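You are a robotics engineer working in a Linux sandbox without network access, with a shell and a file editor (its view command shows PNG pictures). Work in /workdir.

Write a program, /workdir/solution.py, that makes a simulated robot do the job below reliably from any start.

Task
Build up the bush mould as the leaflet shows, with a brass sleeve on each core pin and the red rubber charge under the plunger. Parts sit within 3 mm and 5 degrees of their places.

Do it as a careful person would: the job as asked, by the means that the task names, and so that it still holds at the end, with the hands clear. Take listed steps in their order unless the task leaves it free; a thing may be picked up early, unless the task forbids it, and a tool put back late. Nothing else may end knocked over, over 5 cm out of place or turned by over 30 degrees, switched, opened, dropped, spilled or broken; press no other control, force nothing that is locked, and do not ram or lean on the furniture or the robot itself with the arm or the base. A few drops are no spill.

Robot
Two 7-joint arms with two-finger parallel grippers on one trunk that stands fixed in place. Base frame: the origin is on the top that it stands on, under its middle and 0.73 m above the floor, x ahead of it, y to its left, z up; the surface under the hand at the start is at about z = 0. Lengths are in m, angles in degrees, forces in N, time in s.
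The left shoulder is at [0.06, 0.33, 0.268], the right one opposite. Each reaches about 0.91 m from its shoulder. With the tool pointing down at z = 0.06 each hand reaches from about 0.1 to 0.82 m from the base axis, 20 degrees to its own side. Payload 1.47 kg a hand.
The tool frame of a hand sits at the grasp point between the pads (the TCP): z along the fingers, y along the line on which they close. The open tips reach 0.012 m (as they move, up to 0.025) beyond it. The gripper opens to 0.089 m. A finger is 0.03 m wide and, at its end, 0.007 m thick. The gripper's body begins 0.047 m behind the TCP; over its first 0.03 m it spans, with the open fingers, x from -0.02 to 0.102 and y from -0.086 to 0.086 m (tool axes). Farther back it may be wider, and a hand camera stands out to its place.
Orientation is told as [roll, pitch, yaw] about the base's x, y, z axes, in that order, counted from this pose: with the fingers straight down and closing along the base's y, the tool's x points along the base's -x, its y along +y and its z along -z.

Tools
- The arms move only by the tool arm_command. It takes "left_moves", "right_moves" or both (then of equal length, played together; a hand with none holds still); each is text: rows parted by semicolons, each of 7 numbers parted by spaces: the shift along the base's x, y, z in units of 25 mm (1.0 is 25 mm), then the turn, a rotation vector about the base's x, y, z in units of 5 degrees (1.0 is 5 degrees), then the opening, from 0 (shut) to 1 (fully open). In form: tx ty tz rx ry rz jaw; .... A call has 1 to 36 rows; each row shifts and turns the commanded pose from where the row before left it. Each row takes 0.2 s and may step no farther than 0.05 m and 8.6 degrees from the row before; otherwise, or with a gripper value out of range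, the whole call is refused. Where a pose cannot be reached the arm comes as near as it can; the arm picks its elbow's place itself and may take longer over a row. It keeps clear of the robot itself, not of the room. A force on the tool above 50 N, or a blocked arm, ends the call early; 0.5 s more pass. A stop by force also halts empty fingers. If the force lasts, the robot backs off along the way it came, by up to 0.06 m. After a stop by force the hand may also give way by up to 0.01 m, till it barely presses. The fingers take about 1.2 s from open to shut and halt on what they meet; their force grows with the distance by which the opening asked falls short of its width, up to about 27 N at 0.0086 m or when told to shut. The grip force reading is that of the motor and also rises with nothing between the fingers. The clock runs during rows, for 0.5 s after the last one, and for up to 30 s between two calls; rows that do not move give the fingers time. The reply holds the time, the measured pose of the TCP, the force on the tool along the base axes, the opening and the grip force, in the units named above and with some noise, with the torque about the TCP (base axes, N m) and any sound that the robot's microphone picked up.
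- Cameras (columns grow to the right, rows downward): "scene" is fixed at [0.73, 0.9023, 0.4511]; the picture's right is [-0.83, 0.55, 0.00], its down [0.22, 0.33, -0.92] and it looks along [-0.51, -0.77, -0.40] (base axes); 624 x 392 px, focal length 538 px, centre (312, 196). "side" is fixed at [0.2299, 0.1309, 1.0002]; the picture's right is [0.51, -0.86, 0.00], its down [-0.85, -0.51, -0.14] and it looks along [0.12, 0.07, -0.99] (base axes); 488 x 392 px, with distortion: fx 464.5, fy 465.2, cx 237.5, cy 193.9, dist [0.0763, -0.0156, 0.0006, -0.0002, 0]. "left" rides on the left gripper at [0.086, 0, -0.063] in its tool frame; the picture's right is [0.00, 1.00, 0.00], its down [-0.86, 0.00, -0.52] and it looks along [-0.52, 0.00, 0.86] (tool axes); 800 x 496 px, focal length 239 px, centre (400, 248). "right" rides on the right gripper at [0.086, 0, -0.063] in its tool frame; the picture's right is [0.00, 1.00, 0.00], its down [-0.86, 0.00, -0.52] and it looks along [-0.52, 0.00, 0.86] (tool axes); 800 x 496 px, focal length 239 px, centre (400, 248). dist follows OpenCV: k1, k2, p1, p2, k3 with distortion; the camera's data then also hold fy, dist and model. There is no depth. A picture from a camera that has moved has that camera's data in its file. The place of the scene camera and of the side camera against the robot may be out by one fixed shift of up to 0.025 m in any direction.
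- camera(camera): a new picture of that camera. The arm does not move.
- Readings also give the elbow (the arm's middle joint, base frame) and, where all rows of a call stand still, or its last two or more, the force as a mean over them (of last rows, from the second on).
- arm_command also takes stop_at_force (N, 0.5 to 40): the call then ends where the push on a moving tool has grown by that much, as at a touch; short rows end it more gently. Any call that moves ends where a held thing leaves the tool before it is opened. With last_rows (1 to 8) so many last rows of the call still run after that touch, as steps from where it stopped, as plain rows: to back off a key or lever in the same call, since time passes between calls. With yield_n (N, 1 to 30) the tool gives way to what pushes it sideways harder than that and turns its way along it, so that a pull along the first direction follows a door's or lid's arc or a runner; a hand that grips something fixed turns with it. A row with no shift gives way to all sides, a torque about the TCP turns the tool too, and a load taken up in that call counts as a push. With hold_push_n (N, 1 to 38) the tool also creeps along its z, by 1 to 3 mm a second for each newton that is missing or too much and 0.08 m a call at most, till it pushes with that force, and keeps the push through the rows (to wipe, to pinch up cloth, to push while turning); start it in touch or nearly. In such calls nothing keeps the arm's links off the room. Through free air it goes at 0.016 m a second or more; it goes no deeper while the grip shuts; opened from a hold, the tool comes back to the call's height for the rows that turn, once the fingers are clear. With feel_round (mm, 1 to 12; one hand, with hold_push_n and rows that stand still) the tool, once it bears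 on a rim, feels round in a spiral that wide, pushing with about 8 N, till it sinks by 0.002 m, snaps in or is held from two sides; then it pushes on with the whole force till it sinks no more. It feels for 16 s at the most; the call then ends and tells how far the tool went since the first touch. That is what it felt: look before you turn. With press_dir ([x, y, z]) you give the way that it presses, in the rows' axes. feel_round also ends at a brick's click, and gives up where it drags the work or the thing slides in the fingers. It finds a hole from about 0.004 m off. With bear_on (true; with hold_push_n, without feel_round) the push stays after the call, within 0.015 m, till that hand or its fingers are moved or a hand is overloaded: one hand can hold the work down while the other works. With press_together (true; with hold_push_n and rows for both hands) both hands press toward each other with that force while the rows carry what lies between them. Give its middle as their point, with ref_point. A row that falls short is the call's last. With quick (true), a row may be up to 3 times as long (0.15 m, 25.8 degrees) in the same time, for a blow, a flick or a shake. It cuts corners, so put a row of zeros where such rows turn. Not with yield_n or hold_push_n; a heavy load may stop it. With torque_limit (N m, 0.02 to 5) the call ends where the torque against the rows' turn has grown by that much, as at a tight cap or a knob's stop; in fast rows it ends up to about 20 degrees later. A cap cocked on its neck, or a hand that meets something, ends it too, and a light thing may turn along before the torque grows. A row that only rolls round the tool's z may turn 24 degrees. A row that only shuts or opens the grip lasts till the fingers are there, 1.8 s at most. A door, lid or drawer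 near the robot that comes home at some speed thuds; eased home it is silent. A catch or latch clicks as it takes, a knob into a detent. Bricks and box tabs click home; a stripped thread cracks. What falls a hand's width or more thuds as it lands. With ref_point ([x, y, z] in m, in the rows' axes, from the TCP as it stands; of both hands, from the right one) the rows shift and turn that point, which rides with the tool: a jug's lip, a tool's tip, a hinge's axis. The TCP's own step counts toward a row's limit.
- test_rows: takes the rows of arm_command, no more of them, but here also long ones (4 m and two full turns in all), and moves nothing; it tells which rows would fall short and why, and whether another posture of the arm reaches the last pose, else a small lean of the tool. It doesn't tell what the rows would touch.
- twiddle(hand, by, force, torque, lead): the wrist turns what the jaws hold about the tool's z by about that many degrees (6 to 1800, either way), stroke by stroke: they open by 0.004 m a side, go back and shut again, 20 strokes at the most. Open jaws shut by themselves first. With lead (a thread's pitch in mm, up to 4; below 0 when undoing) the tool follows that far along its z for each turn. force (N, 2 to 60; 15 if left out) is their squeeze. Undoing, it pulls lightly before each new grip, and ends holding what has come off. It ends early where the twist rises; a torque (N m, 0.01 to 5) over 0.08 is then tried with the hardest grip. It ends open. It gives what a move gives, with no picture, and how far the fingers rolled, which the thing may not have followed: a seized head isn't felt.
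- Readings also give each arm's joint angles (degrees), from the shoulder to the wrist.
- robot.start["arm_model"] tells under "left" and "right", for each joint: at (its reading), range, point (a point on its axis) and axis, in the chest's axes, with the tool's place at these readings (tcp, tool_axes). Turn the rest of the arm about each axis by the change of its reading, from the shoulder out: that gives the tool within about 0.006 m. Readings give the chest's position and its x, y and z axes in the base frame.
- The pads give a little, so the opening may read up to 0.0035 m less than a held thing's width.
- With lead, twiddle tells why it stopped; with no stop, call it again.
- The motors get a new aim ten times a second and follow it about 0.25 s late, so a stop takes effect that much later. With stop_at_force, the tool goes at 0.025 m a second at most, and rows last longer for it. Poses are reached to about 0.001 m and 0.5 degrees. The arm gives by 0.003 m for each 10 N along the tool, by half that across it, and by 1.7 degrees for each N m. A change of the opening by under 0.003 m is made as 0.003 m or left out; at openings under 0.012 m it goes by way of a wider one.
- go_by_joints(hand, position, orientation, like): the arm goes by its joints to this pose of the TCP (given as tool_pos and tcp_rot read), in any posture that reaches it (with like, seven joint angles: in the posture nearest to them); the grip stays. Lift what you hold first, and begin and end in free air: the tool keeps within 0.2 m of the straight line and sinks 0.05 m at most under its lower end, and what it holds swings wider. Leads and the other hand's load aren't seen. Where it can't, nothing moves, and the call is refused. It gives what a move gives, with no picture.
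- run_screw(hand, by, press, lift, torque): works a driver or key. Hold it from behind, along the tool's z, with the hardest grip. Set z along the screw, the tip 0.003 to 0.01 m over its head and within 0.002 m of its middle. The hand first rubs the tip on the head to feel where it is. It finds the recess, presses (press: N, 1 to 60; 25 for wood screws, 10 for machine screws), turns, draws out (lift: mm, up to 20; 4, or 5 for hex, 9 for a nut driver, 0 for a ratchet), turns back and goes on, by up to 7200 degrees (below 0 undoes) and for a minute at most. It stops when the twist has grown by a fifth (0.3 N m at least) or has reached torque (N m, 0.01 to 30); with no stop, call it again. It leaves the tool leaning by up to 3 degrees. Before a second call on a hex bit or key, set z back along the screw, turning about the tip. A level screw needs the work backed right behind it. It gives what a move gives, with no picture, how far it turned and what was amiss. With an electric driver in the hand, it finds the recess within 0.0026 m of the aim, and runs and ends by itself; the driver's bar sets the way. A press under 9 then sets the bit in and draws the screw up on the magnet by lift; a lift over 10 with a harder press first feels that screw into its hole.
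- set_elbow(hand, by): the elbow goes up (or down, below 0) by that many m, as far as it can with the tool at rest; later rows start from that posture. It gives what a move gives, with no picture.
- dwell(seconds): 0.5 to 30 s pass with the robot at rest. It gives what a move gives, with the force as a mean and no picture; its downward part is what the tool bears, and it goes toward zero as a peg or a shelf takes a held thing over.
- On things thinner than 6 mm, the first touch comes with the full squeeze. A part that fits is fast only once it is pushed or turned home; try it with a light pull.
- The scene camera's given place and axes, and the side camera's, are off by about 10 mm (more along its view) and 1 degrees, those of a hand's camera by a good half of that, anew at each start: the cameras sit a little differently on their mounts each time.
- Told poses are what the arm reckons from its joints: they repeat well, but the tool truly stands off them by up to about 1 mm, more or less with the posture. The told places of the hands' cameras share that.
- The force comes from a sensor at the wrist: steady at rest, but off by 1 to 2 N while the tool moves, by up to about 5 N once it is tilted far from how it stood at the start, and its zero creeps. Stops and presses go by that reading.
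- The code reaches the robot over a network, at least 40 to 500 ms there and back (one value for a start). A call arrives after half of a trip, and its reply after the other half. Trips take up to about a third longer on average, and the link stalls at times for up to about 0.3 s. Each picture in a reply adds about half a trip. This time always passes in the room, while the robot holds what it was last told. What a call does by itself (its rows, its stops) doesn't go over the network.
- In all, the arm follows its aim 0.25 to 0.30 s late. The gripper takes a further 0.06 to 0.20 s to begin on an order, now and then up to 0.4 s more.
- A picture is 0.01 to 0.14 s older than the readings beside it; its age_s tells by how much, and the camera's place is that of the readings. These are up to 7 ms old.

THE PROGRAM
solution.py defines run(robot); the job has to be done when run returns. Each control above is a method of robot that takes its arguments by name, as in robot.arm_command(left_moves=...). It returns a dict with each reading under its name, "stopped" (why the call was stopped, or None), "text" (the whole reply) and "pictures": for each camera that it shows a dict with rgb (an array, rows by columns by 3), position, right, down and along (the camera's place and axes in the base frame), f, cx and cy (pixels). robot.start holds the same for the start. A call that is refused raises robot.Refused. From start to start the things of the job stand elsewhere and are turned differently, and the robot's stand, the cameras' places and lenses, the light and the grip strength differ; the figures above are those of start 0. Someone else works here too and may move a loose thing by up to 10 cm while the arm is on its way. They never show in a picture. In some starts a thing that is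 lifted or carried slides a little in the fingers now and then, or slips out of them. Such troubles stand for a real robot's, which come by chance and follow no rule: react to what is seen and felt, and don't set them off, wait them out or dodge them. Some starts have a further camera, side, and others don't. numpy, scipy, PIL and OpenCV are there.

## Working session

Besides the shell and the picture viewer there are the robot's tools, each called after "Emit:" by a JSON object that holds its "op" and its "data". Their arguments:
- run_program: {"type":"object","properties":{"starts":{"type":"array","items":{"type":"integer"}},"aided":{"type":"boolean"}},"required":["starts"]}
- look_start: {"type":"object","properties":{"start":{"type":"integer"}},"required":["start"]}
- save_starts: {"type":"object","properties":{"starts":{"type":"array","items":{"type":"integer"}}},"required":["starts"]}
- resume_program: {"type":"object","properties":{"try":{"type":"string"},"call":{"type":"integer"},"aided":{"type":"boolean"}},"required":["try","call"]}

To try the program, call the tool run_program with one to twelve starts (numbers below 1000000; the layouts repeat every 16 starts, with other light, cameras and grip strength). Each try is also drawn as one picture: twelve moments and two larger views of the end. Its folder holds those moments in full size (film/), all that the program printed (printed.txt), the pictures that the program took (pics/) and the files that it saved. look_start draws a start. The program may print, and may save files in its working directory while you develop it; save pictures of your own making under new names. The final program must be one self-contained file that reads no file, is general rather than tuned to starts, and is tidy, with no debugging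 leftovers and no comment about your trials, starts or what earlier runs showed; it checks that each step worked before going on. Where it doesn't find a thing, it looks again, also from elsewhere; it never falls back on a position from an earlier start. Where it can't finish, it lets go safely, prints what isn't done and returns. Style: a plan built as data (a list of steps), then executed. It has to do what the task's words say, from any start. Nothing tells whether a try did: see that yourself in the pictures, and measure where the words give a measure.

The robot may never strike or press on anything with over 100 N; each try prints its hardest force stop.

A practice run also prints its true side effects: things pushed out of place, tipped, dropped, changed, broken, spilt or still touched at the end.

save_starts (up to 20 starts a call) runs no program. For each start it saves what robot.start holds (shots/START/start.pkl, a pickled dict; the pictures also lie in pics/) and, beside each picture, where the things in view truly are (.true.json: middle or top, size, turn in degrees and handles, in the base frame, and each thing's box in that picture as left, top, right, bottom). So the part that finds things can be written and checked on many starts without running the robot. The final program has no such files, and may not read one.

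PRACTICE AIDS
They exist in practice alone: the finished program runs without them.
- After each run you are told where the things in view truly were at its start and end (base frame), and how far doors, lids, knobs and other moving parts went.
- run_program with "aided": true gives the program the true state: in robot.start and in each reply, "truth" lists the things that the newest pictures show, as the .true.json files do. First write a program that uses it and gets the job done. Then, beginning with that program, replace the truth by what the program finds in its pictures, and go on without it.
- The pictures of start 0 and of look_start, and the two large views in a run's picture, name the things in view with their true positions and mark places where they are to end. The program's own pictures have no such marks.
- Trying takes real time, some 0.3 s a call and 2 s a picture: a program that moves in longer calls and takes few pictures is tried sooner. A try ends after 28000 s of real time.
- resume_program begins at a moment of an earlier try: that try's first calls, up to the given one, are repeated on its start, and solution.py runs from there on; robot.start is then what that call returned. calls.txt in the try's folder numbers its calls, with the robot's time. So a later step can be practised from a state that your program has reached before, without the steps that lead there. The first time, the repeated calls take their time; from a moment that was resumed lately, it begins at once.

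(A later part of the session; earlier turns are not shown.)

```bash
cd /workdir && cat build.sh && wc -l src/* && cat src/a_geometry.py src/b_shapes.py
```

```text
#!/bin/bash
# ./build.sh [final]
cd /workdir
if [ "$1" = final ]; then cat src/[a-y]_*.py | grep -v '#DEV' > solution.py; else cat src/[a-z]_*.py > solution.py; fi
python -m py_compile solution.py && wc -l solution.py
   92 src/a_geometry.py
  186 src/b_shapes.py
  202 src/c_arm.py
  190 src/d_sight.py
  159 src/e_search.py
  191 src/f_plan.py
  100 src/g_bench.py
  171 src/h_hands.py
  232 src/i_job.py
   74 src/z_dev.py
 1597 total
"""Builds up the bush mould as its leaflet shows.

The hand cameras find the parts by their known outlines. Each part is looked at from close by, gripped,
measured again in the fingers, set in its place by feel and checked there before the next one is taken.
"""
import itertools
from dataclasses import dataclass, field

import cv2
import numpy as np
from scipy.spatial.transform import Rotation

# ---------------------------------------------------------------------------------------------------
# Poses: 4 x 4 matrices, lengths in metres, angles in degrees
# ---------------------------------------------------------------------------------------------------

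MM = 0.001
DOWN = np.diag([-1.0, 1.0, -1.0, 1.0])


def pose(x=0.0, y=0.0, z=0.0, yaw=0.0, pitch=0.0, roll=0.0):
    out = np.eye(4)
    out[:3, :3] = Rotation.from_euler("ZYX", [yaw, pitch, roll], degrees=True).as_matrix()
    out[:3, 3] = x, y, z
    return out


def twist(step):
    """The pose made of a shift and a rotation vector in radians."""
    out = np.eye(4)
    out[:3, :3] = Rotation.from_rotvec(step[3:]).as_matrix()
    out[:3, 3] = step[:3]
    return out


def inverse(frame):
    return np.linalg.inv(frame)


def apply(frame, points):
    return np.asarray(points) @ frame[:3, :3].T + frame[:3, 3]


def shifted(frame, x=0.0, y=0.0, z=0.0):
    out = frame.copy()
    out[:3, 3] += x, y, z
    return out


def heading(frame):
    return np.degrees(np.arctan2(frame[1, 0], frame[0, 0]))


def tilt(frame):
    return np.degrees(np.arccos(np.clip(frame[2, 2], -1, 1)))


def angle_between(a, b):
    return np.degrees(Rotation.from_matrix(a[:3, :3].T @ b[:3, :3]).magnitude())


def distance(a, b):
    return float(np.linalg.norm(a[:3, 3] - b[:3, 3]))


def wrap(angle, period=360.0):
    return (angle + period / 2) % period - period / 2


def unit(vectors):
    return vectors / (np.linalg.norm(vectors, axis=-1, keepdims=True) + 1e-12)


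def spaced(start, end, step):
    """Points along a segment, about a step apart, ends included."""
    count = max(2, int(np.linalg.norm(np.subtract(end, start)) / step) + 2)
    return np.linspace(start, end, count)


def corners(low, high):
    return np.array(list(itertools.product(*zip(low, high))))


def circle(x, y, z, radius, count):
    angles = np.arange(count) * 2 * np.pi / count
    return np.c_[x + radius * np.cos(angles), y + radius * np.sin(angles), np.full(count, z)]


class Setback(Exception):
    """Something didn't go as planned; the step may be tried again."""


# ---------------------------------------------------------------------------------------------------
# The things on the bench; each one's frame lies under its middle, x along its length
# ---------------------------------------------------------------------------------------------------

@dataclass(frozen=True)
class Shape:
    name: str
    colour: str
    height: float
    boxes: tuple = ()   # length, width, bottom, top; the topmost last
    holes: tuple = ()   # x, y, radius
    pocket: tuple = ()  # length, width
    rounding: float = 0.0
    radius: float = 0.0
    bore: float = 0.0

    @property
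    def width(self):
        return 2 * self.radius or self.boxes[-1][1]

    @property
    def length(self):
        return 2 * self.radius or self.boxes[-1][0]


CORE_PLACES, GUIDE_PLACES = (-0.034, 0.0, 0.034), (-0.069, 0.069)
CORE_STORE = ((-0.042, -0.023), (0.0, -0.023), (0.042, -0.023))
GUIDE_STORE = ((-0.028, 0.023), (0.028, 0.023))
STORE_FLOOR, CHAMFER, TAPER = 0.004, 0.001, 0.0012

GUIDE_HOLES = tuple((x, 0, 0.0073) for x in GUIDE_PLACES)
BASE = Shape("base", "dark", 0.028, ((0.170, 0.080, 0, 0.028),),
             GUIDE_HOLES + tuple((x, 0, 0.00525) for x in CORE_PLACES))
PLATE = Shape("cavity plate", "steel", 0.026, ((0.170, 0.054, 0, 0.026),),
              GUIDE_HOLES + tuple((x, 0, 0.013) for x in CORE_PLACES))
POT = Shape("transfer pot", "blue", 0.024, ((0.170, 0.054, 0, 0.024),), GUIDE_HOLES, (0.092, 0.030))
CHARGE = Shape("rubber charge", "red", 0.011, ((0.078, 0.022, 0, 0.011),), rounding=0.002)
PLUNGER = Shape("plunger", "steel", 0.027, ((0.090, 0.028, 0, 0.017), (0.104, 0.042, 0.017, 0.027)))
BLOCK = Shape("pin block", "", 0.018, ((0.125, 0.080, 0, 0.018),),
              tuple((*at, 0.006) for at in CORE_STORE) + tuple((*at, 0.008) for at in GUIDE_STORE))
CORE_PIN = Shape("core pin", "steel", 0.043, radius=0.005)
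GUIDE_PIN = Shape("guide pin", "dark", 0.064, radius=0.007)
SLEEVE = Shape("brass sleeve", "brass", 0.025, radius=0.008, bore=0.0054)
LEAFLET = Shape("leaflet", "", 0.265)


def on_leaflet(x, up):
    """The point of the leaflet's leaning face that lies so far up from its foot."""
    return np.array([x, -0.0965 + up * np.cos(np.radians(62)), up * np.sin(np.radians(62))])


LEAFLET_RULES = (0.0, 0.009, 0.096, 0.184, 0.270, 0.301)


def straight_edges(shape):
    if shape is LEAFLET:
        return ([(on_leaflet(-0.2, up), on_leaflet(0.2, up)) for up in LEAFLET_RULES]
                + [(on_leaflet(x, 0.009), on_leaflet(x, 0.27)) for x in (-0.21, -0.201, 0, 0.201, 0.21)])
    boxes = shape.boxes + ((shape.pocket + (shape.height, shape.height),) if shape.pocket else ())
    edges = []
    for length, width, bottom, top in boxes:
        ends = np.unique(corners((-length / 2, -width / 2, bottom), (length / 2, width / 2, top)), axis=0)
        edges += [(a, b) for a, b in itertools.combinations(ends, 2) if np.count_nonzero(a != b) == 1]
    return edges


def along_edges(edges, step):
    """Points along straight edges, and the edges' directions there."""
    points = [spaced(a, b, step) for a, b in edges]
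    return (np.vstack([(row[1:] + row[:-1]) / 2 for row in points]),
            np.vstack([unit(np.diff(row, axis=0)) for row in points]))


def along_loop(loop, step):
    """Evenly spaced points along a closed line, and its directions there."""
    loop = np.vstack([loop, loop[:1]])
    run = np.r_[0, np.cumsum(np.linalg.norm(np.diff(loop, axis=0), axis=1))]
    at = np.linspace(0, run[-1], max(10, int(run[-1] / step)), endpoint=False) + 1e-6
    segment = np.searchsorted(run, at) - 1
    directions = unit(loop[segment + 1] - loop[segment])
    return loop[segment] + directions * (at - run[segment])[:, None], directions


def hole_mouth(x, y, z, radius, eye):
    """The rim of a chamfered bore as it shows from an eye, drawn on the face around it."""
    throat = circle(x, y, z - CHAMFER, radius, 32)
    seen = throat + (eye - throat) * CHAMFER / max(eye[2] - z + CHAMFER, 0.005) - (x, y, z)
    out = np.linalg.norm(seen, axis=1, keepdims=True)
    return seen * np.minimum(1, (radius + CHAMFER) / out) + (x, y, z)


def silhouette(shape, eye):
    """The outer line of a rod or a rounded box as it shows from an eye."""
    if shape.radius:
        taper, length = (0.0, 0.0) if shape.bore else (TAPER, 0.0025)
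        hull = np.vstack([circle(0, 0, z, shape.radius - inset, 40) for z, inset in
                          ((0, taper), (length, 0), (shape.height - length, 0), (shape.height, taper))])
    else:
        half = np.array([shape.length, shape.width, shape.height]) / 2 - shape.rounding
        ball = np.vstack([circle(0, 0, np.sin(up), np.cos(up), 12) for up in np.radians(range(-90, 91, 18))])
        hull = (corners(-half, half)[:, None] + shape.rounding * ball).reshape(-1, 3) + (0, 0, shape.height / 2)
    ahead = unit(np.array([0, 0, shape.height / 2]) - eye)
    across = np.linalg.svd(ahead[None])[2][1:]
    flat = (hull - eye) @ across.T / ((hull - eye) @ ahead)[:, None]
    return hull[cv2.convexHull(flat.astype(np.float32), returnPoints=False)[:, 0]]


def outline(shape, eye, step):
    """The edges that can show from an eye: points, directions and whether the left side is the darker one."""
    if shape.radius or shape.rounding:
        parts = [(*along_loop(silhouette(shape, eye), step / 2), False)]
        for z, facing in ((shape.height, 1), (0.0, -1)):
            if shape.radius and facing * (eye[2] - z) > 0.3 * np.hypot(*eye[:2]):
                end = circle(0, 0, z, shape.bore or shape.radius - TAPER, 32)[::facing]
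                parts.append((*along_loop(end, step / 2), bool(shape.bore)))
    else:
        parts = [(*along_edges(straight_edges(shape), step * (3 if shape is LEAFLET else 1)), False)]
        if eye[2] > shape.height:
            parts += [(*along_loop(hole_mouth(x, y, shape.height, radius, eye), step), True)
                      for x, y, radius in shape.holes]
    return (np.vstack([part[0] for part in parts]), np.vstack([part[1] for part in parts]),
            np.concatenate([np.full(len(part[0]), part[2]) for part in parts]))


def crosses_box(eye, points, low, high):
    """Which of the sight lines from an eye to points pass through a box."""
    rays = points - eye + 1e-12
    near, far = (np.asarray(low) - eye) / rays, (np.asarray(high) - eye) / rays
    return np.maximum(np.minimum(near, far).max(1), 0) < np.minimum(np.maximum(near, far).min(1), 1)


def crosses_rod(eye, points, radius, bottom, top):
    rays = points - eye + 1e-12
    limits = np.sort(np.c_[(bottom - eye[2]) / rays[:, 2], (top - eye[2]) / rays[:, 2]], axis=1).clip(0, 1)
    nearest = np.clip(-(rays[:, :2] @ eye[:2]) / (rays[:, :2] ** 2).sum(1), *limits.T)
    return (limits[:, 0] < limits[:, 1]) & (np.linalg.norm(eye[:2] + nearest[:, None] * rays[:, :2], axis=1) < radius)


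@dataclass(eq=False)
class Thing:
    shape: Shape
    pose: np.ndarray
    holder: object = None  # the block or the base that it is set into

    @property
    def middle(self):
        return apply(self.pose, (0, 0, self.shape.height / 2))

    @property
    def upright(self):
        return tilt(self.pose) < 20

    def hides(self, eye, points, grown=0.0):
        """Which points are hidden from an eye by this thing, taken so much larger."""
        shape, back = self.shape, inverse(self.pose)
        eye, points = apply(back, eye), apply(back, points)
        if shape.radius:
            return crosses_rod(eye, points, shape.radius + grown + 0.3 * MM, 0, shape.height)
        hidden, inset = np.zeros(len(points), bool), 0.2 * MM + shape.rounding / 3 - grown
        for length, width, bottom, top in shape.boxes:
            half = np.array([length, width]) / 2 - inset
            hidden |= crosses_box(eye, points, (*-half, bottom + inset), (*half, top - inset))
        if shape.pocket:
            half = np.array(shape.pocket) / 2
            inside = (np.abs(points[:, :2]) < half).all(1) & (points[:, 2] > 0.004)
            hidden &= ~(inside & crosses_box(eye, points, (*-half, shape.height - 0.1 * MM), (*half, shape.height)))
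        return hidden

    def skin(self):
        """Points all over its surface."""
        shape = self.shape
        if shape is LEAFLET:
            far = 1 if np.linalg.norm(apply(self.pose, (1, 0, 0))) > np.linalg.norm(apply(self.pose, (-1, 0, 0))) else -1
            ups = np.linspace(0, 0.301, 26)
            face = [spaced(on_leaflet(-0.215 * far, up), on_leaflet(0.6 * far, up), 0.012) for up in ups]
            cheek = [spaced(row[0], (row[0, 0], 0.1, row[0, 2]), 0.012) for row in face]
            return apply(self.pose, np.vstack(face + cheek))
        if shape.radius:
            return apply(self.pose, np.vstack([circle(0, 0, z, shape.radius, 10)
                                               for z in np.linspace(0, shape.height, 10)]))
        points = [along_edges(straight_edges(shape), 0.005)[0]]
        points += [spaced((-shape.length / 2, y, shape.height), (shape.length / 2, y, shape.height), 0.007)
                   for y in np.arange(-shape.width / 2, shape.width / 2, 0.007)]
        return apply(self.pose, np.vstack(points))
```

```bash
cd /workdir && cat src/c_arm.py src/d_sight.py
```

```text
# ---------------------------------------------------------------------------------------------------
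# The arms
# ---------------------------------------------------------------------------------------------------

FULL_OPENING = 0.0887
ROW_SHIFT, ROW_TURN, ROWS_A_CALL = 0.025, 5.0, 36
JOINT_LOW = np.array([-165, -105, -165, 36, -120, 8, -166])
JOINT_HIGH = np.array([165, 105, 165, 179, 120, 165, 166])
FACING_IN = pose(yaw=180) @ DOWN


def tip_reach(opening):
    """How far the finger tips stand beyond the TCP; they swing on 55 mm links."""
    return -0.0297 + np.sqrt(0.055 ** 2 - (opening / 2 - 0.009) ** 2)


def finger_boxes(opening):
    """Both fingers with their links, as boxes (low, high) in the tool frame."""
    tip, inner = tip_reach(opening), opening / 2
    outer = min(inner + 0.05, 0.087)
    one = [((-0.015, inner, tip - 0.012), (0.015, inner + 0.007, tip)),
           ((-0.015, inner, tip - 0.046), (0.015, inner + 0.014, tip - 0.012)),
           ((-0.014, inner, tip - 0.056), (0.014, inner + 0.026, tip - 0.040)),
           ((-0.014, inner, -0.090), (0.014, outer, tip - 0.056))]
    return one + [((lo[0], -hi[1], lo[2]), (hi[0], -lo[1], hi[2])) for lo, hi in one]


PALM_BOX = ((-0.028, -0.054, -0.090), (0.028, 0.054, -0.045))
HAND_BOXES = [PALM_BOX,
              ((-0.039, -0.055, -0.175), (0.039, 0.055, -0.085)),
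              ((-0.058, -0.019, -0.125), (-0.025, 0.019, -0.073)),
              ((0.035, -0.016, -0.125), (0.108, 0.016, -0.056))]


def camera_pose(picture):
    out = np.eye(4)
    out[:3, :3] = Rotation.from_matrix(np.c_[picture["right"], picture["down"], picture["along"]]).as_matrix()
    out[:3, 3] = picture["position"]
    return out


class Arm:
    """One arm: its kinematics, its newest readings and its moves."""

    def __init__(self, robot, name):
        self.robot, self.name = robot, name
        model, chest = robot.start["arm_model"][name], np.array(robot.start["chest position"])
        self.model_angles = np.array(model["at"])
        self.points = np.array(model["point"]) + chest
        self.axes = unit(np.array(model["axis"]))
        self.model_tool = np.eye(4)
        self.model_tool[:3, :3] = Rotation.from_matrix(np.array(model["tool_axes"]).T).as_matrix()
        self.model_tool[:3, 3] = np.array(model["tcp"]) + chest
        self.shoulder = self.points[0]
        self.side = np.sign(self.shoulder[1])
        self.jaw = 1.0
        self.read(robot.start)
        self.lens = inverse(self.tool) @ camera_pose(robot.start["pictures"][name])
        self.mount = np.eye(4)  # from where the camera is told to be to where it truly is
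        self.calibrated = False
        self.held = None       # the thing in the fingers
        self.hold = None       # its pose in the tool frame, as last seen
        self.firm_hold = None  # and as it was gripped, or after it last slid

    @property
    def load(self):
        return self.held and (self.held.shape, self.hold)

    @property
    def grips(self):
        """Whether the fingers stand as far apart as the held thing is wide."""
        return abs(self.opening - self.held.shape.width + 0.001) < 0.0035

    def read(self, reply):
        roll, pitch, yaw = reply[self.name + "_tcp_rot"]
        self.tool = pose(*reply[self.name + "_tool_pos"], yaw, pitch, roll) @ DOWN
        self.angles = np.array(reply[self.name + "_joint angles"])
        self.force = np.array(reply[self.name + "_ft_force"])
        self.opening = reply[self.name + "_gripper_width"]
        self.squeeze = reply[self.name + "_grasp_force"]
        log_reply(self, reply)  #DEV
        return reply["stopped"]

    def forward(self, angles):
        """Tool poses, joint points and joint axes for a batch of postures."""
        turns = np.radians(np.atleast_2d(angles) - self.model_angles)
        rotation, shift = np.tile(np.eye(3), (len(turns), 1, 1)), np.zeros((len(turns), 3))
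        points, axes = [], []
        for point, axis, turn in zip(self.points, self.axes, turns.T):
            points.append(rotation @ point + shift)
            axes.append(rotation @ axis)
            rotation = rotation @ Rotation.from_rotvec(turn[:, None] * axis).as_matrix()
            shift = points[-1] - rotation @ point
        tools = np.tile(np.eye(4), (len(turns), 1, 1))
        tools[:, :3, :3] = rotation @ self.model_tool[:3, :3]
        tools[:, :3, 3] = rotation @ self.model_tool[:3, 3] + shift
        return tools, np.stack(points, 1), np.stack(axes, 1)

    def postures(self, tools):
        """Elbow-up postures for a batch of tool poses, and which of them are within reach and limits."""
        tools = np.array(tools).reshape(-1, 4, 4)
        out = tools[:, :3, 3] - 0.25 * tools[:, :3, 2] - self.shoulder
        bearing = np.degrees(np.arctan2(out[:, 1], out[:, 0]))
        spin = wrap(np.degrees(np.arctan2(-tools[:, 0, 1], tools[:, 1, 1])) - bearing - 180)
        angles = np.tile([0.0, 0.0, 0.0, 130.0, 0.0, 55.0, 0.0], (len(tools), 1))
        angles[:, 0], angles[:, 6] = self.axes[0, 2] * bearing, -self.axes[0, 2] * spin
        moving = np.array([1, 1, 0, 1, 1, 1, 1])
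        for _ in range(22):
            now, points, axes = self.forward(angles)
            turn = Rotation.from_matrix(tools[:, :3, :3] @ now[:, :3, :3].transpose(0, 2, 1)).as_rotvec()
            error = np.c_[tools[:, :3, 3] - now[:, :3, 3], 0.3 * turn]
            if np.abs(error).max() < 1e-4:
                break
            rates = np.concatenate([np.cross(axes, now[:, None, :3, 3] - points), 0.3 * axes], 2) * moving[:, None]
            damped = rates.transpose(0, 2, 1) @ rates + 5e-5 * np.eye(6)
            step = (rates @ np.linalg.solve(damped, error[..., None]))[..., 0]
            angles += np.degrees(step * np.minimum(1, 0.4 / (np.abs(step).max(1, keepdims=True) + 1e-9)))
        angles[:, 6] = wrap(angles[:, 6])
        within = ((angles > JOINT_LOW) & (angles < JOINT_HIGH)).all(1)
        return angles, within & (np.linalg.norm(error, axis=1) < 0.5 * MM)

    def links(self, angles):
        """Balls (centres, radii) that cover the arm from its upper arm to its flange."""
        tools, points, _ = self.forward(angles)
        flange = tools[:, :3, 3] - 0.18 * tools[:, :3, 2]
        limbs = [(points[:, 1], points[:, 3], 0.075), (points[:, 3], points[:, 5], 0.068),
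                 (points[:, 6] - 0.1 * tools[:, :3, 2], flange, 0.045)]
        shares = np.linspace(0, 1, 8)[1:]
        centres = [a + share * (b - a) for a, b, _ in limbs for share in shares]
        return np.stack(centres, 1), np.repeat([limb[2] for limb in limbs], len(shares))

    def to_polar(self, tool):
        """A tool pose as bearing, radius, height, spin, pitch and roll about the shoulder."""
        x, y = tool[:2, 3] - self.shoulder[:2]
        bearing = np.degrees(np.arctan2(y, x))
        local = (pose(yaw=-bearing) @ tool @ inverse(FACING_IN))[:3, :3]
        return np.r_[bearing, np.hypot(x, y), tool[2, 3], Rotation.from_matrix(local).as_euler("ZYX", degrees=True)]

    def from_polar(self, bearing, radius, z, spin=0.0, pitch=0.0, roll=0.0):
        return pose(*self.shoulder[:2], yaw=bearing) @ pose(radius, 0, z, spin, pitch, roll) @ FACING_IN

    def rows(self, path):
        """The rows that lead from the present pose through the poses of a path."""
        rows, last = [], self.tool
        for tool in path:
            shift = (tool[:3, 3] - last[:3, 3]) / ROW_SHIFT
            turn = Rotation.from_matrix(tool[:3, :3] @ last[:3, :3].T).as_rotvec(degrees=True) / ROW_TURN
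            count = int(max(np.linalg.norm(shift) / 1.9, np.linalg.norm(turn) / 1.65)) + 1
            rows += [" ".join(f"{value:.4f}" for value in [*shift / count, *turn / count, self.jaw])] * count
            last = tool
        return rows

    def follow(self, path, **options):
        """Moves through the poses of a path; gives the reason if it was stopped."""
        rows = self.rows(path + [path[-1]] * 2)
        for first in range(0, len(rows), ROWS_A_CALL):
            moves = {self.name + "_moves": ";".join(rows[first:first + ROWS_A_CALL])}
            stopped = self.read(self.robot.arm_command(**moves, **options))
            if stopped:
                return stopped
        return None

    def straight(self, goal, step=0.02, **options):
        """Moves along a straight line, by about a step each row."""
        turn = Rotation.from_matrix(goal[:3, :3] @ self.tool[:3, :3].T).as_rotvec()
        shift = goal[:3, 3] - self.tool[:3, 3]
        count = int(max(np.linalg.norm(shift) / step, np.degrees(np.linalg.norm(turn)) / 5)) + 1
        path = []
        for share in np.arange(1, count + 1) / count:
            tool = twist(np.r_[0, 0, 0, share * turn]) @ self.tool
            tool[:3, 3] = self.tool[:3, 3] + share * shift
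            path.append(tool)
        return self.follow(path, **options)

    def by_joints(self, goal):
        """Goes to a pose in the elbow-up posture; tells whether the robot found a way."""
        angles, _ = self.postures(goal)
        turn = Rotation.from_matrix((goal @ DOWN)[:3, :3]).as_euler("xyz", degrees=True)
        try:
            return not self.read(self.robot.go_by_joints(hand=self.name, position=goal[:3, 3].tolist(),
                                                         orientation=turn.tolist(), like=angles[0].tolist()))
        except self.robot.Refused:
            return False

    def lift_elbow(self):
        """Brings the elbow back up if it has swung aside."""
        if abs(self.angles[2]) > 25:
            log("elbow")  #DEV
            self.read(self.robot.set_elbow(hand=self.name, by=0.1))

    def set_opening(self, opening):
        self.jaw = float(np.clip(opening / FULL_OPENING, 0, 1))
        self.follow([self.tool])

    def release(self):
        self.held, width = None, self.held.shape.width
        self.set_opening(max(width + 0.008, self.opening))

    def look(self):
        return View(self.robot.camera(camera=self.name)["pictures"][self.name], self)


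# ---------------------------------------------------------------------------------------------------
# Seeing: fitting known outlines to the pictures of the hand cameras
# ---------------------------------------------------------------------------------------------------

def spread(x, y, z, roll, pitch, yaw):
    """How far a pose may be off, in millimetres and degrees."""
    return np.r_[np.array([x, y, z]) * MM, np.radians([roll, pitch, yaw])]


STANDING = spread(15, 15, 0.5, 0.2, 0.2, 8)
STANDING_ROD = spread(15, 15, 0.5, 0.2, 0.2, 0.01)
CAMERA_MOUNT = spread(6, 6, 8, 0.6, 0.6, 0.6)


class View:
    """A picture of a hand camera, with the hand's state when it was taken."""

    def __init__(self, picture, arm):
        self.arm, self.opening, self.told = arm, arm.opening, camera_pose(picture)
        self.tool = self.told @ inverse(arm.lens)
        self.load = arm.held and Thing(arm.held.shape, self.tool @ arm.hold)
        self.focal, self.centre = picture["f"], np.array([picture["cx"], picture["cy"]]) - 0.5
        self.image = cv2.GaussianBlur(picture["rgb"].astype(np.float32), (0, 0), 0.7)
        self.size = np.array(self.image.shape[1::-1])
        log_view(self, picture)  #DEV

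    @property
    def camera(self):
        return self.told @ self.arm.mount

    def project(self, points):
        """Pixels of points, and which of them lie in the picture."""
        local = apply(inverse(self.camera), points)
        pixels = local[..., :2] / np.maximum(local[..., 2:], 1e-3) * self.focal + self.centre
        return pixels, (local[..., 2] > 0.058) & ((pixels > 3) & (pixels < self.size - 4)).all(-1)

    def behind_hand(self, points, grown=1.5 * MM):
        back = inverse(self.tool)
        eye, points = apply(back, self.camera[:3, 3]), apply(back, points)
        hidden = np.zeros(len(points), bool)
        for low, high in finger_boxes(self.opening) + [PALM_BOX]:
            hidden |= crosses_box(eye, points, np.array(low) - grown, np.array(high) + grown)
        return hidden

    def covered(self, points, grown=1.5 * MM):
        """Which points lie behind the hand or what it holds."""
        hidden = self.behind_hand(points, grown)
        return hidden | self.load.hides(self.camera[:3, 3], points, grown) if self.load else hidden

    def sample(self, pixels):
        pixels = pixels.astype(np.float32)
        return cv2.remap(self.image, pixels[..., 0], pixels[..., 1], cv2.INTER_LINEAR, borderMode=cv2.BORDER_REPLICATE)

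    def visible_edges(self, thing, scene):
        """The unhidden outline of a thing: its points, their pixels, the normals there, the darker sides."""
        eye = self.camera[:3, 3]
        step = np.clip(5 * np.linalg.norm(thing.middle - eye) / self.focal, 0.002, 0.008)
        points, directions, dark_left = outline(thing.shape, apply(inverse(thing.pose), eye), step)
        points, directions = apply(thing.pose, points), directions @ thing.pose[:3, :3].T
        pixels, seen = self.project(points)
        run = self.project(points + 0.1 * MM * directions)[0] - pixels
        seen &= np.linalg.norm(run, axis=1) > 0.3 * 0.1 * MM * self.focal / np.linalg.norm(points - eye, axis=1)
        if seen.any():
            seen &= ~(self.behind_hand(points, 0.5 * MM) if thing is self.arm.held else self.covered(points))
            if not (thing.shape.radius or thing.shape.rounding):
                seen &= ~thing.hides(eye, points)
            for other in scene:
                if other not in (thing, self.arm.held) and np.linalg.norm(other.middle - thing.middle) < 0.2:
                    seen &= ~other.hides(eye, points)
        normals = unit(run[seen])[:, ::-1] * (-1, 1)
        return points[seen], pixels[seen], normals, dark_left[seen]

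    def find_edges(self, pixels, normals, dark_left, reach):
        """How far along each normal the likeliest edge lies, and how plain it is (0 to 1)."""
        offsets = np.arange(-2 * reach - 1.5, 2 * reach + 1.6, 0.5)
        lines = pixels[:, None] + offsets[:, None] * normals[:, None]
        sideways = normals[:, None, ::-1] * (1, -1)
        profile = sum(self.sample(lines + side * sideways) for side in (-1.2, 0, 1.2)) / 3
        change = profile[:, 2:] - profile[:, :-2]
        slope = np.linalg.norm(change, axis=2)
        before, here, after = slope[:, :-2], slope[:, 1:-1], slope[:, 2:]
        contrast = here / (profile[:, 2:-2].mean(2) + 60)
        plain = contrast ** 2 / (contrast ** 2 + 0.035 ** 2) * ((here >= before) & (here > after))
        plain *= ~dark_left[:, None] | (change[:, 1:-1].sum(2) > 0)
        places = offsets[2:-2] + 0.25 * (before - after) / np.minimum(before - 2 * here + after, -1e-6)
        liking = plain * np.minimum(contrast, 0.4) ** 0.3 * np.exp(-0.5 * (offsets[2:-2] / reach) ** 2)
        best = np.arange(len(pixels)), liking.argmax(1)
        return np.where(plain[best] > 0, places[best], 0), plain[best]


@dataclass
class Unknown:
    """Things that move as one, with the pivot and the spread of their doubtful pose."""
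    things: list
    pivot: np.ndarray
    spread: np.ndarray
    moved: np.ndarray = field(default_factory=lambda: np.zeros(6))

    def move(self, step):
        motion = self.pivot @ twist(step) @ inverse(self.pivot)
        self.pivot, self.moved = motion @ self.pivot, self.moved + step
        for thing in self.things:
            thing.pose = motion @ thing.pose


def resting(things):
    """The doubt about a group that rests on something level."""
    root = things[0]
    return Unknown(things, pose(*root.middle[:2], root.pose[2, 3], heading(root.pose)),
                   STANDING_ROD if root.shape.radius and root.upright else STANDING)


def fit(views, unknowns, scene=(), reach=6.0, calibrate=None):
    """Draws the outlines of things onto the edges in pictures; an arm's camera mount may be fitted as well."""
    count = 6 * len(unknowns) + 6
    stiffness = np.concatenate([unknown.spread for unknown in unknowns] + [CAMERA_MOUNT]) ** -2.0
    mount_moved = np.zeros(6)
    for reach in np.r_[np.geomspace(reach, 1.2, 2 + int(2 * np.log2(reach))), 1.2]:
        rates, misses, weights = [], [], []
        for (index, unknown), view in itertools.product(enumerate(unknowns), views):
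            for thing in unknown.things:
                points, pixels, normals, dark_left = view.visible_edges(thing, scene)
                if len(points) < 4:
                    continue
                miss, plain = view.find_edges(pixels, normals, dark_left, reach)
                local = apply(inverse(view.camera), points)
                pull = np.c_[normals * view.focal, -((pixels - view.centre) * normals).sum(1)] / local[:, 2:]
                turned = pull @ view.camera[:3, :3].T @ unknown.pivot[:3, :3]
                rate = np.zeros((len(points), count))
                rate[:, 6 * index:6 * index + 6] = np.c_[turned, np.cross(apply(inverse(unknown.pivot), points), turned)]
                if view.arm is calibrate:
                    rate[:, -6:] = -np.c_[pull, np.cross(local, pull)]
                rates.append(rate), misses.append(miss), weights.append(plain)
        if not rates:
            return
        rates, misses, weights = np.vstack(rates), np.concatenate(misses), np.concatenate(weights)
        moved, step = np.concatenate([unknown.moved for unknown in unknowns] + [mount_moved]), np.zeros(count)
        for scale in np.array([1.0, 0.7, 0.5, 0.4, 0.4]) * reach:
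            trust = weights / (1 + ((misses - rates @ step) / scale) ** 2) ** 2 / (1 + reach / 2) ** 2
            step = np.linalg.solve(rates.T @ (rates * trust[:, None]) + np.diag(stiffness),
                                   rates.T @ (trust * misses) - stiffness * moved)
        for index, unknown in enumerate(unknowns):
            unknown.move(step[6 * index:6 * index + 6])
        if calibrate:
            calibrate.mount, mount_moved = calibrate.mount @ twist(step[-6:]), mount_moved + step[-6:]


def support(views, things, scene=()):
    """The share of the things' visible outlines that lies on edges in the pictures, in both directions alike."""
    total, count = 0.0, 4
    for view in views:
        met, expected = np.zeros((2, 2)), 0.5 * np.eye(2)
        for thing in things:
            _, pixels, normals, dark_left = view.visible_edges(thing, scene)
            if len(pixels):
                miss, plain = view.find_edges(pixels, normals, dark_left, 1.0)
                met += normals.T @ (normals * (plain * np.exp(-0.5 * miss ** 2))[:, None])
                expected += normals.T @ normals
        total += (np.trace(expected) - 1) * np.sqrt(max(np.linalg.det(met), 0) / np.linalg.det(expected))
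        count += np.trace(expected) - 1
    return float(total / count)


def move_group(things, frame):
    motion = frame @ inverse(things[0].pose)
    for thing in things:
        thing.pose = motion @ thing.pose


def best_fit(views, things, scene, pivot, doubt, starts, reach):
    """Fits a group from several starts about a pivot; keeps the best result and gives its support."""
    before, results = things[0].pose, []
    for start in starts:
        move_group(things, pivot @ start @ inverse(pivot) @ before)
        fit(views, [Unknown(things, pivot @ start, doubt)], scene, reach)
        results.append((support(views, things, scene), things[0].pose))
    share, frame = max(results, key=lambda result: result[0])
    move_group(things, frame)
    return share


def fit_resting(views, things, scene, starts, reach=4.0):
    """Fits a group by moving it along the level face that it rests on; gives its support."""
    before, doubt = things[0].pose, resting(things)
    share = best_fit(views, things, scene, doubt.pivot, doubt.spread, starts, reach)
    after = things[0].pose @ inverse(before) @ doubt.pivot
    move_group(things, pose(*after[:2, 3], doubt.pivot[2, 3], heading(after)) @ inverse(doubt.pivot) @ before)
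    return share
```

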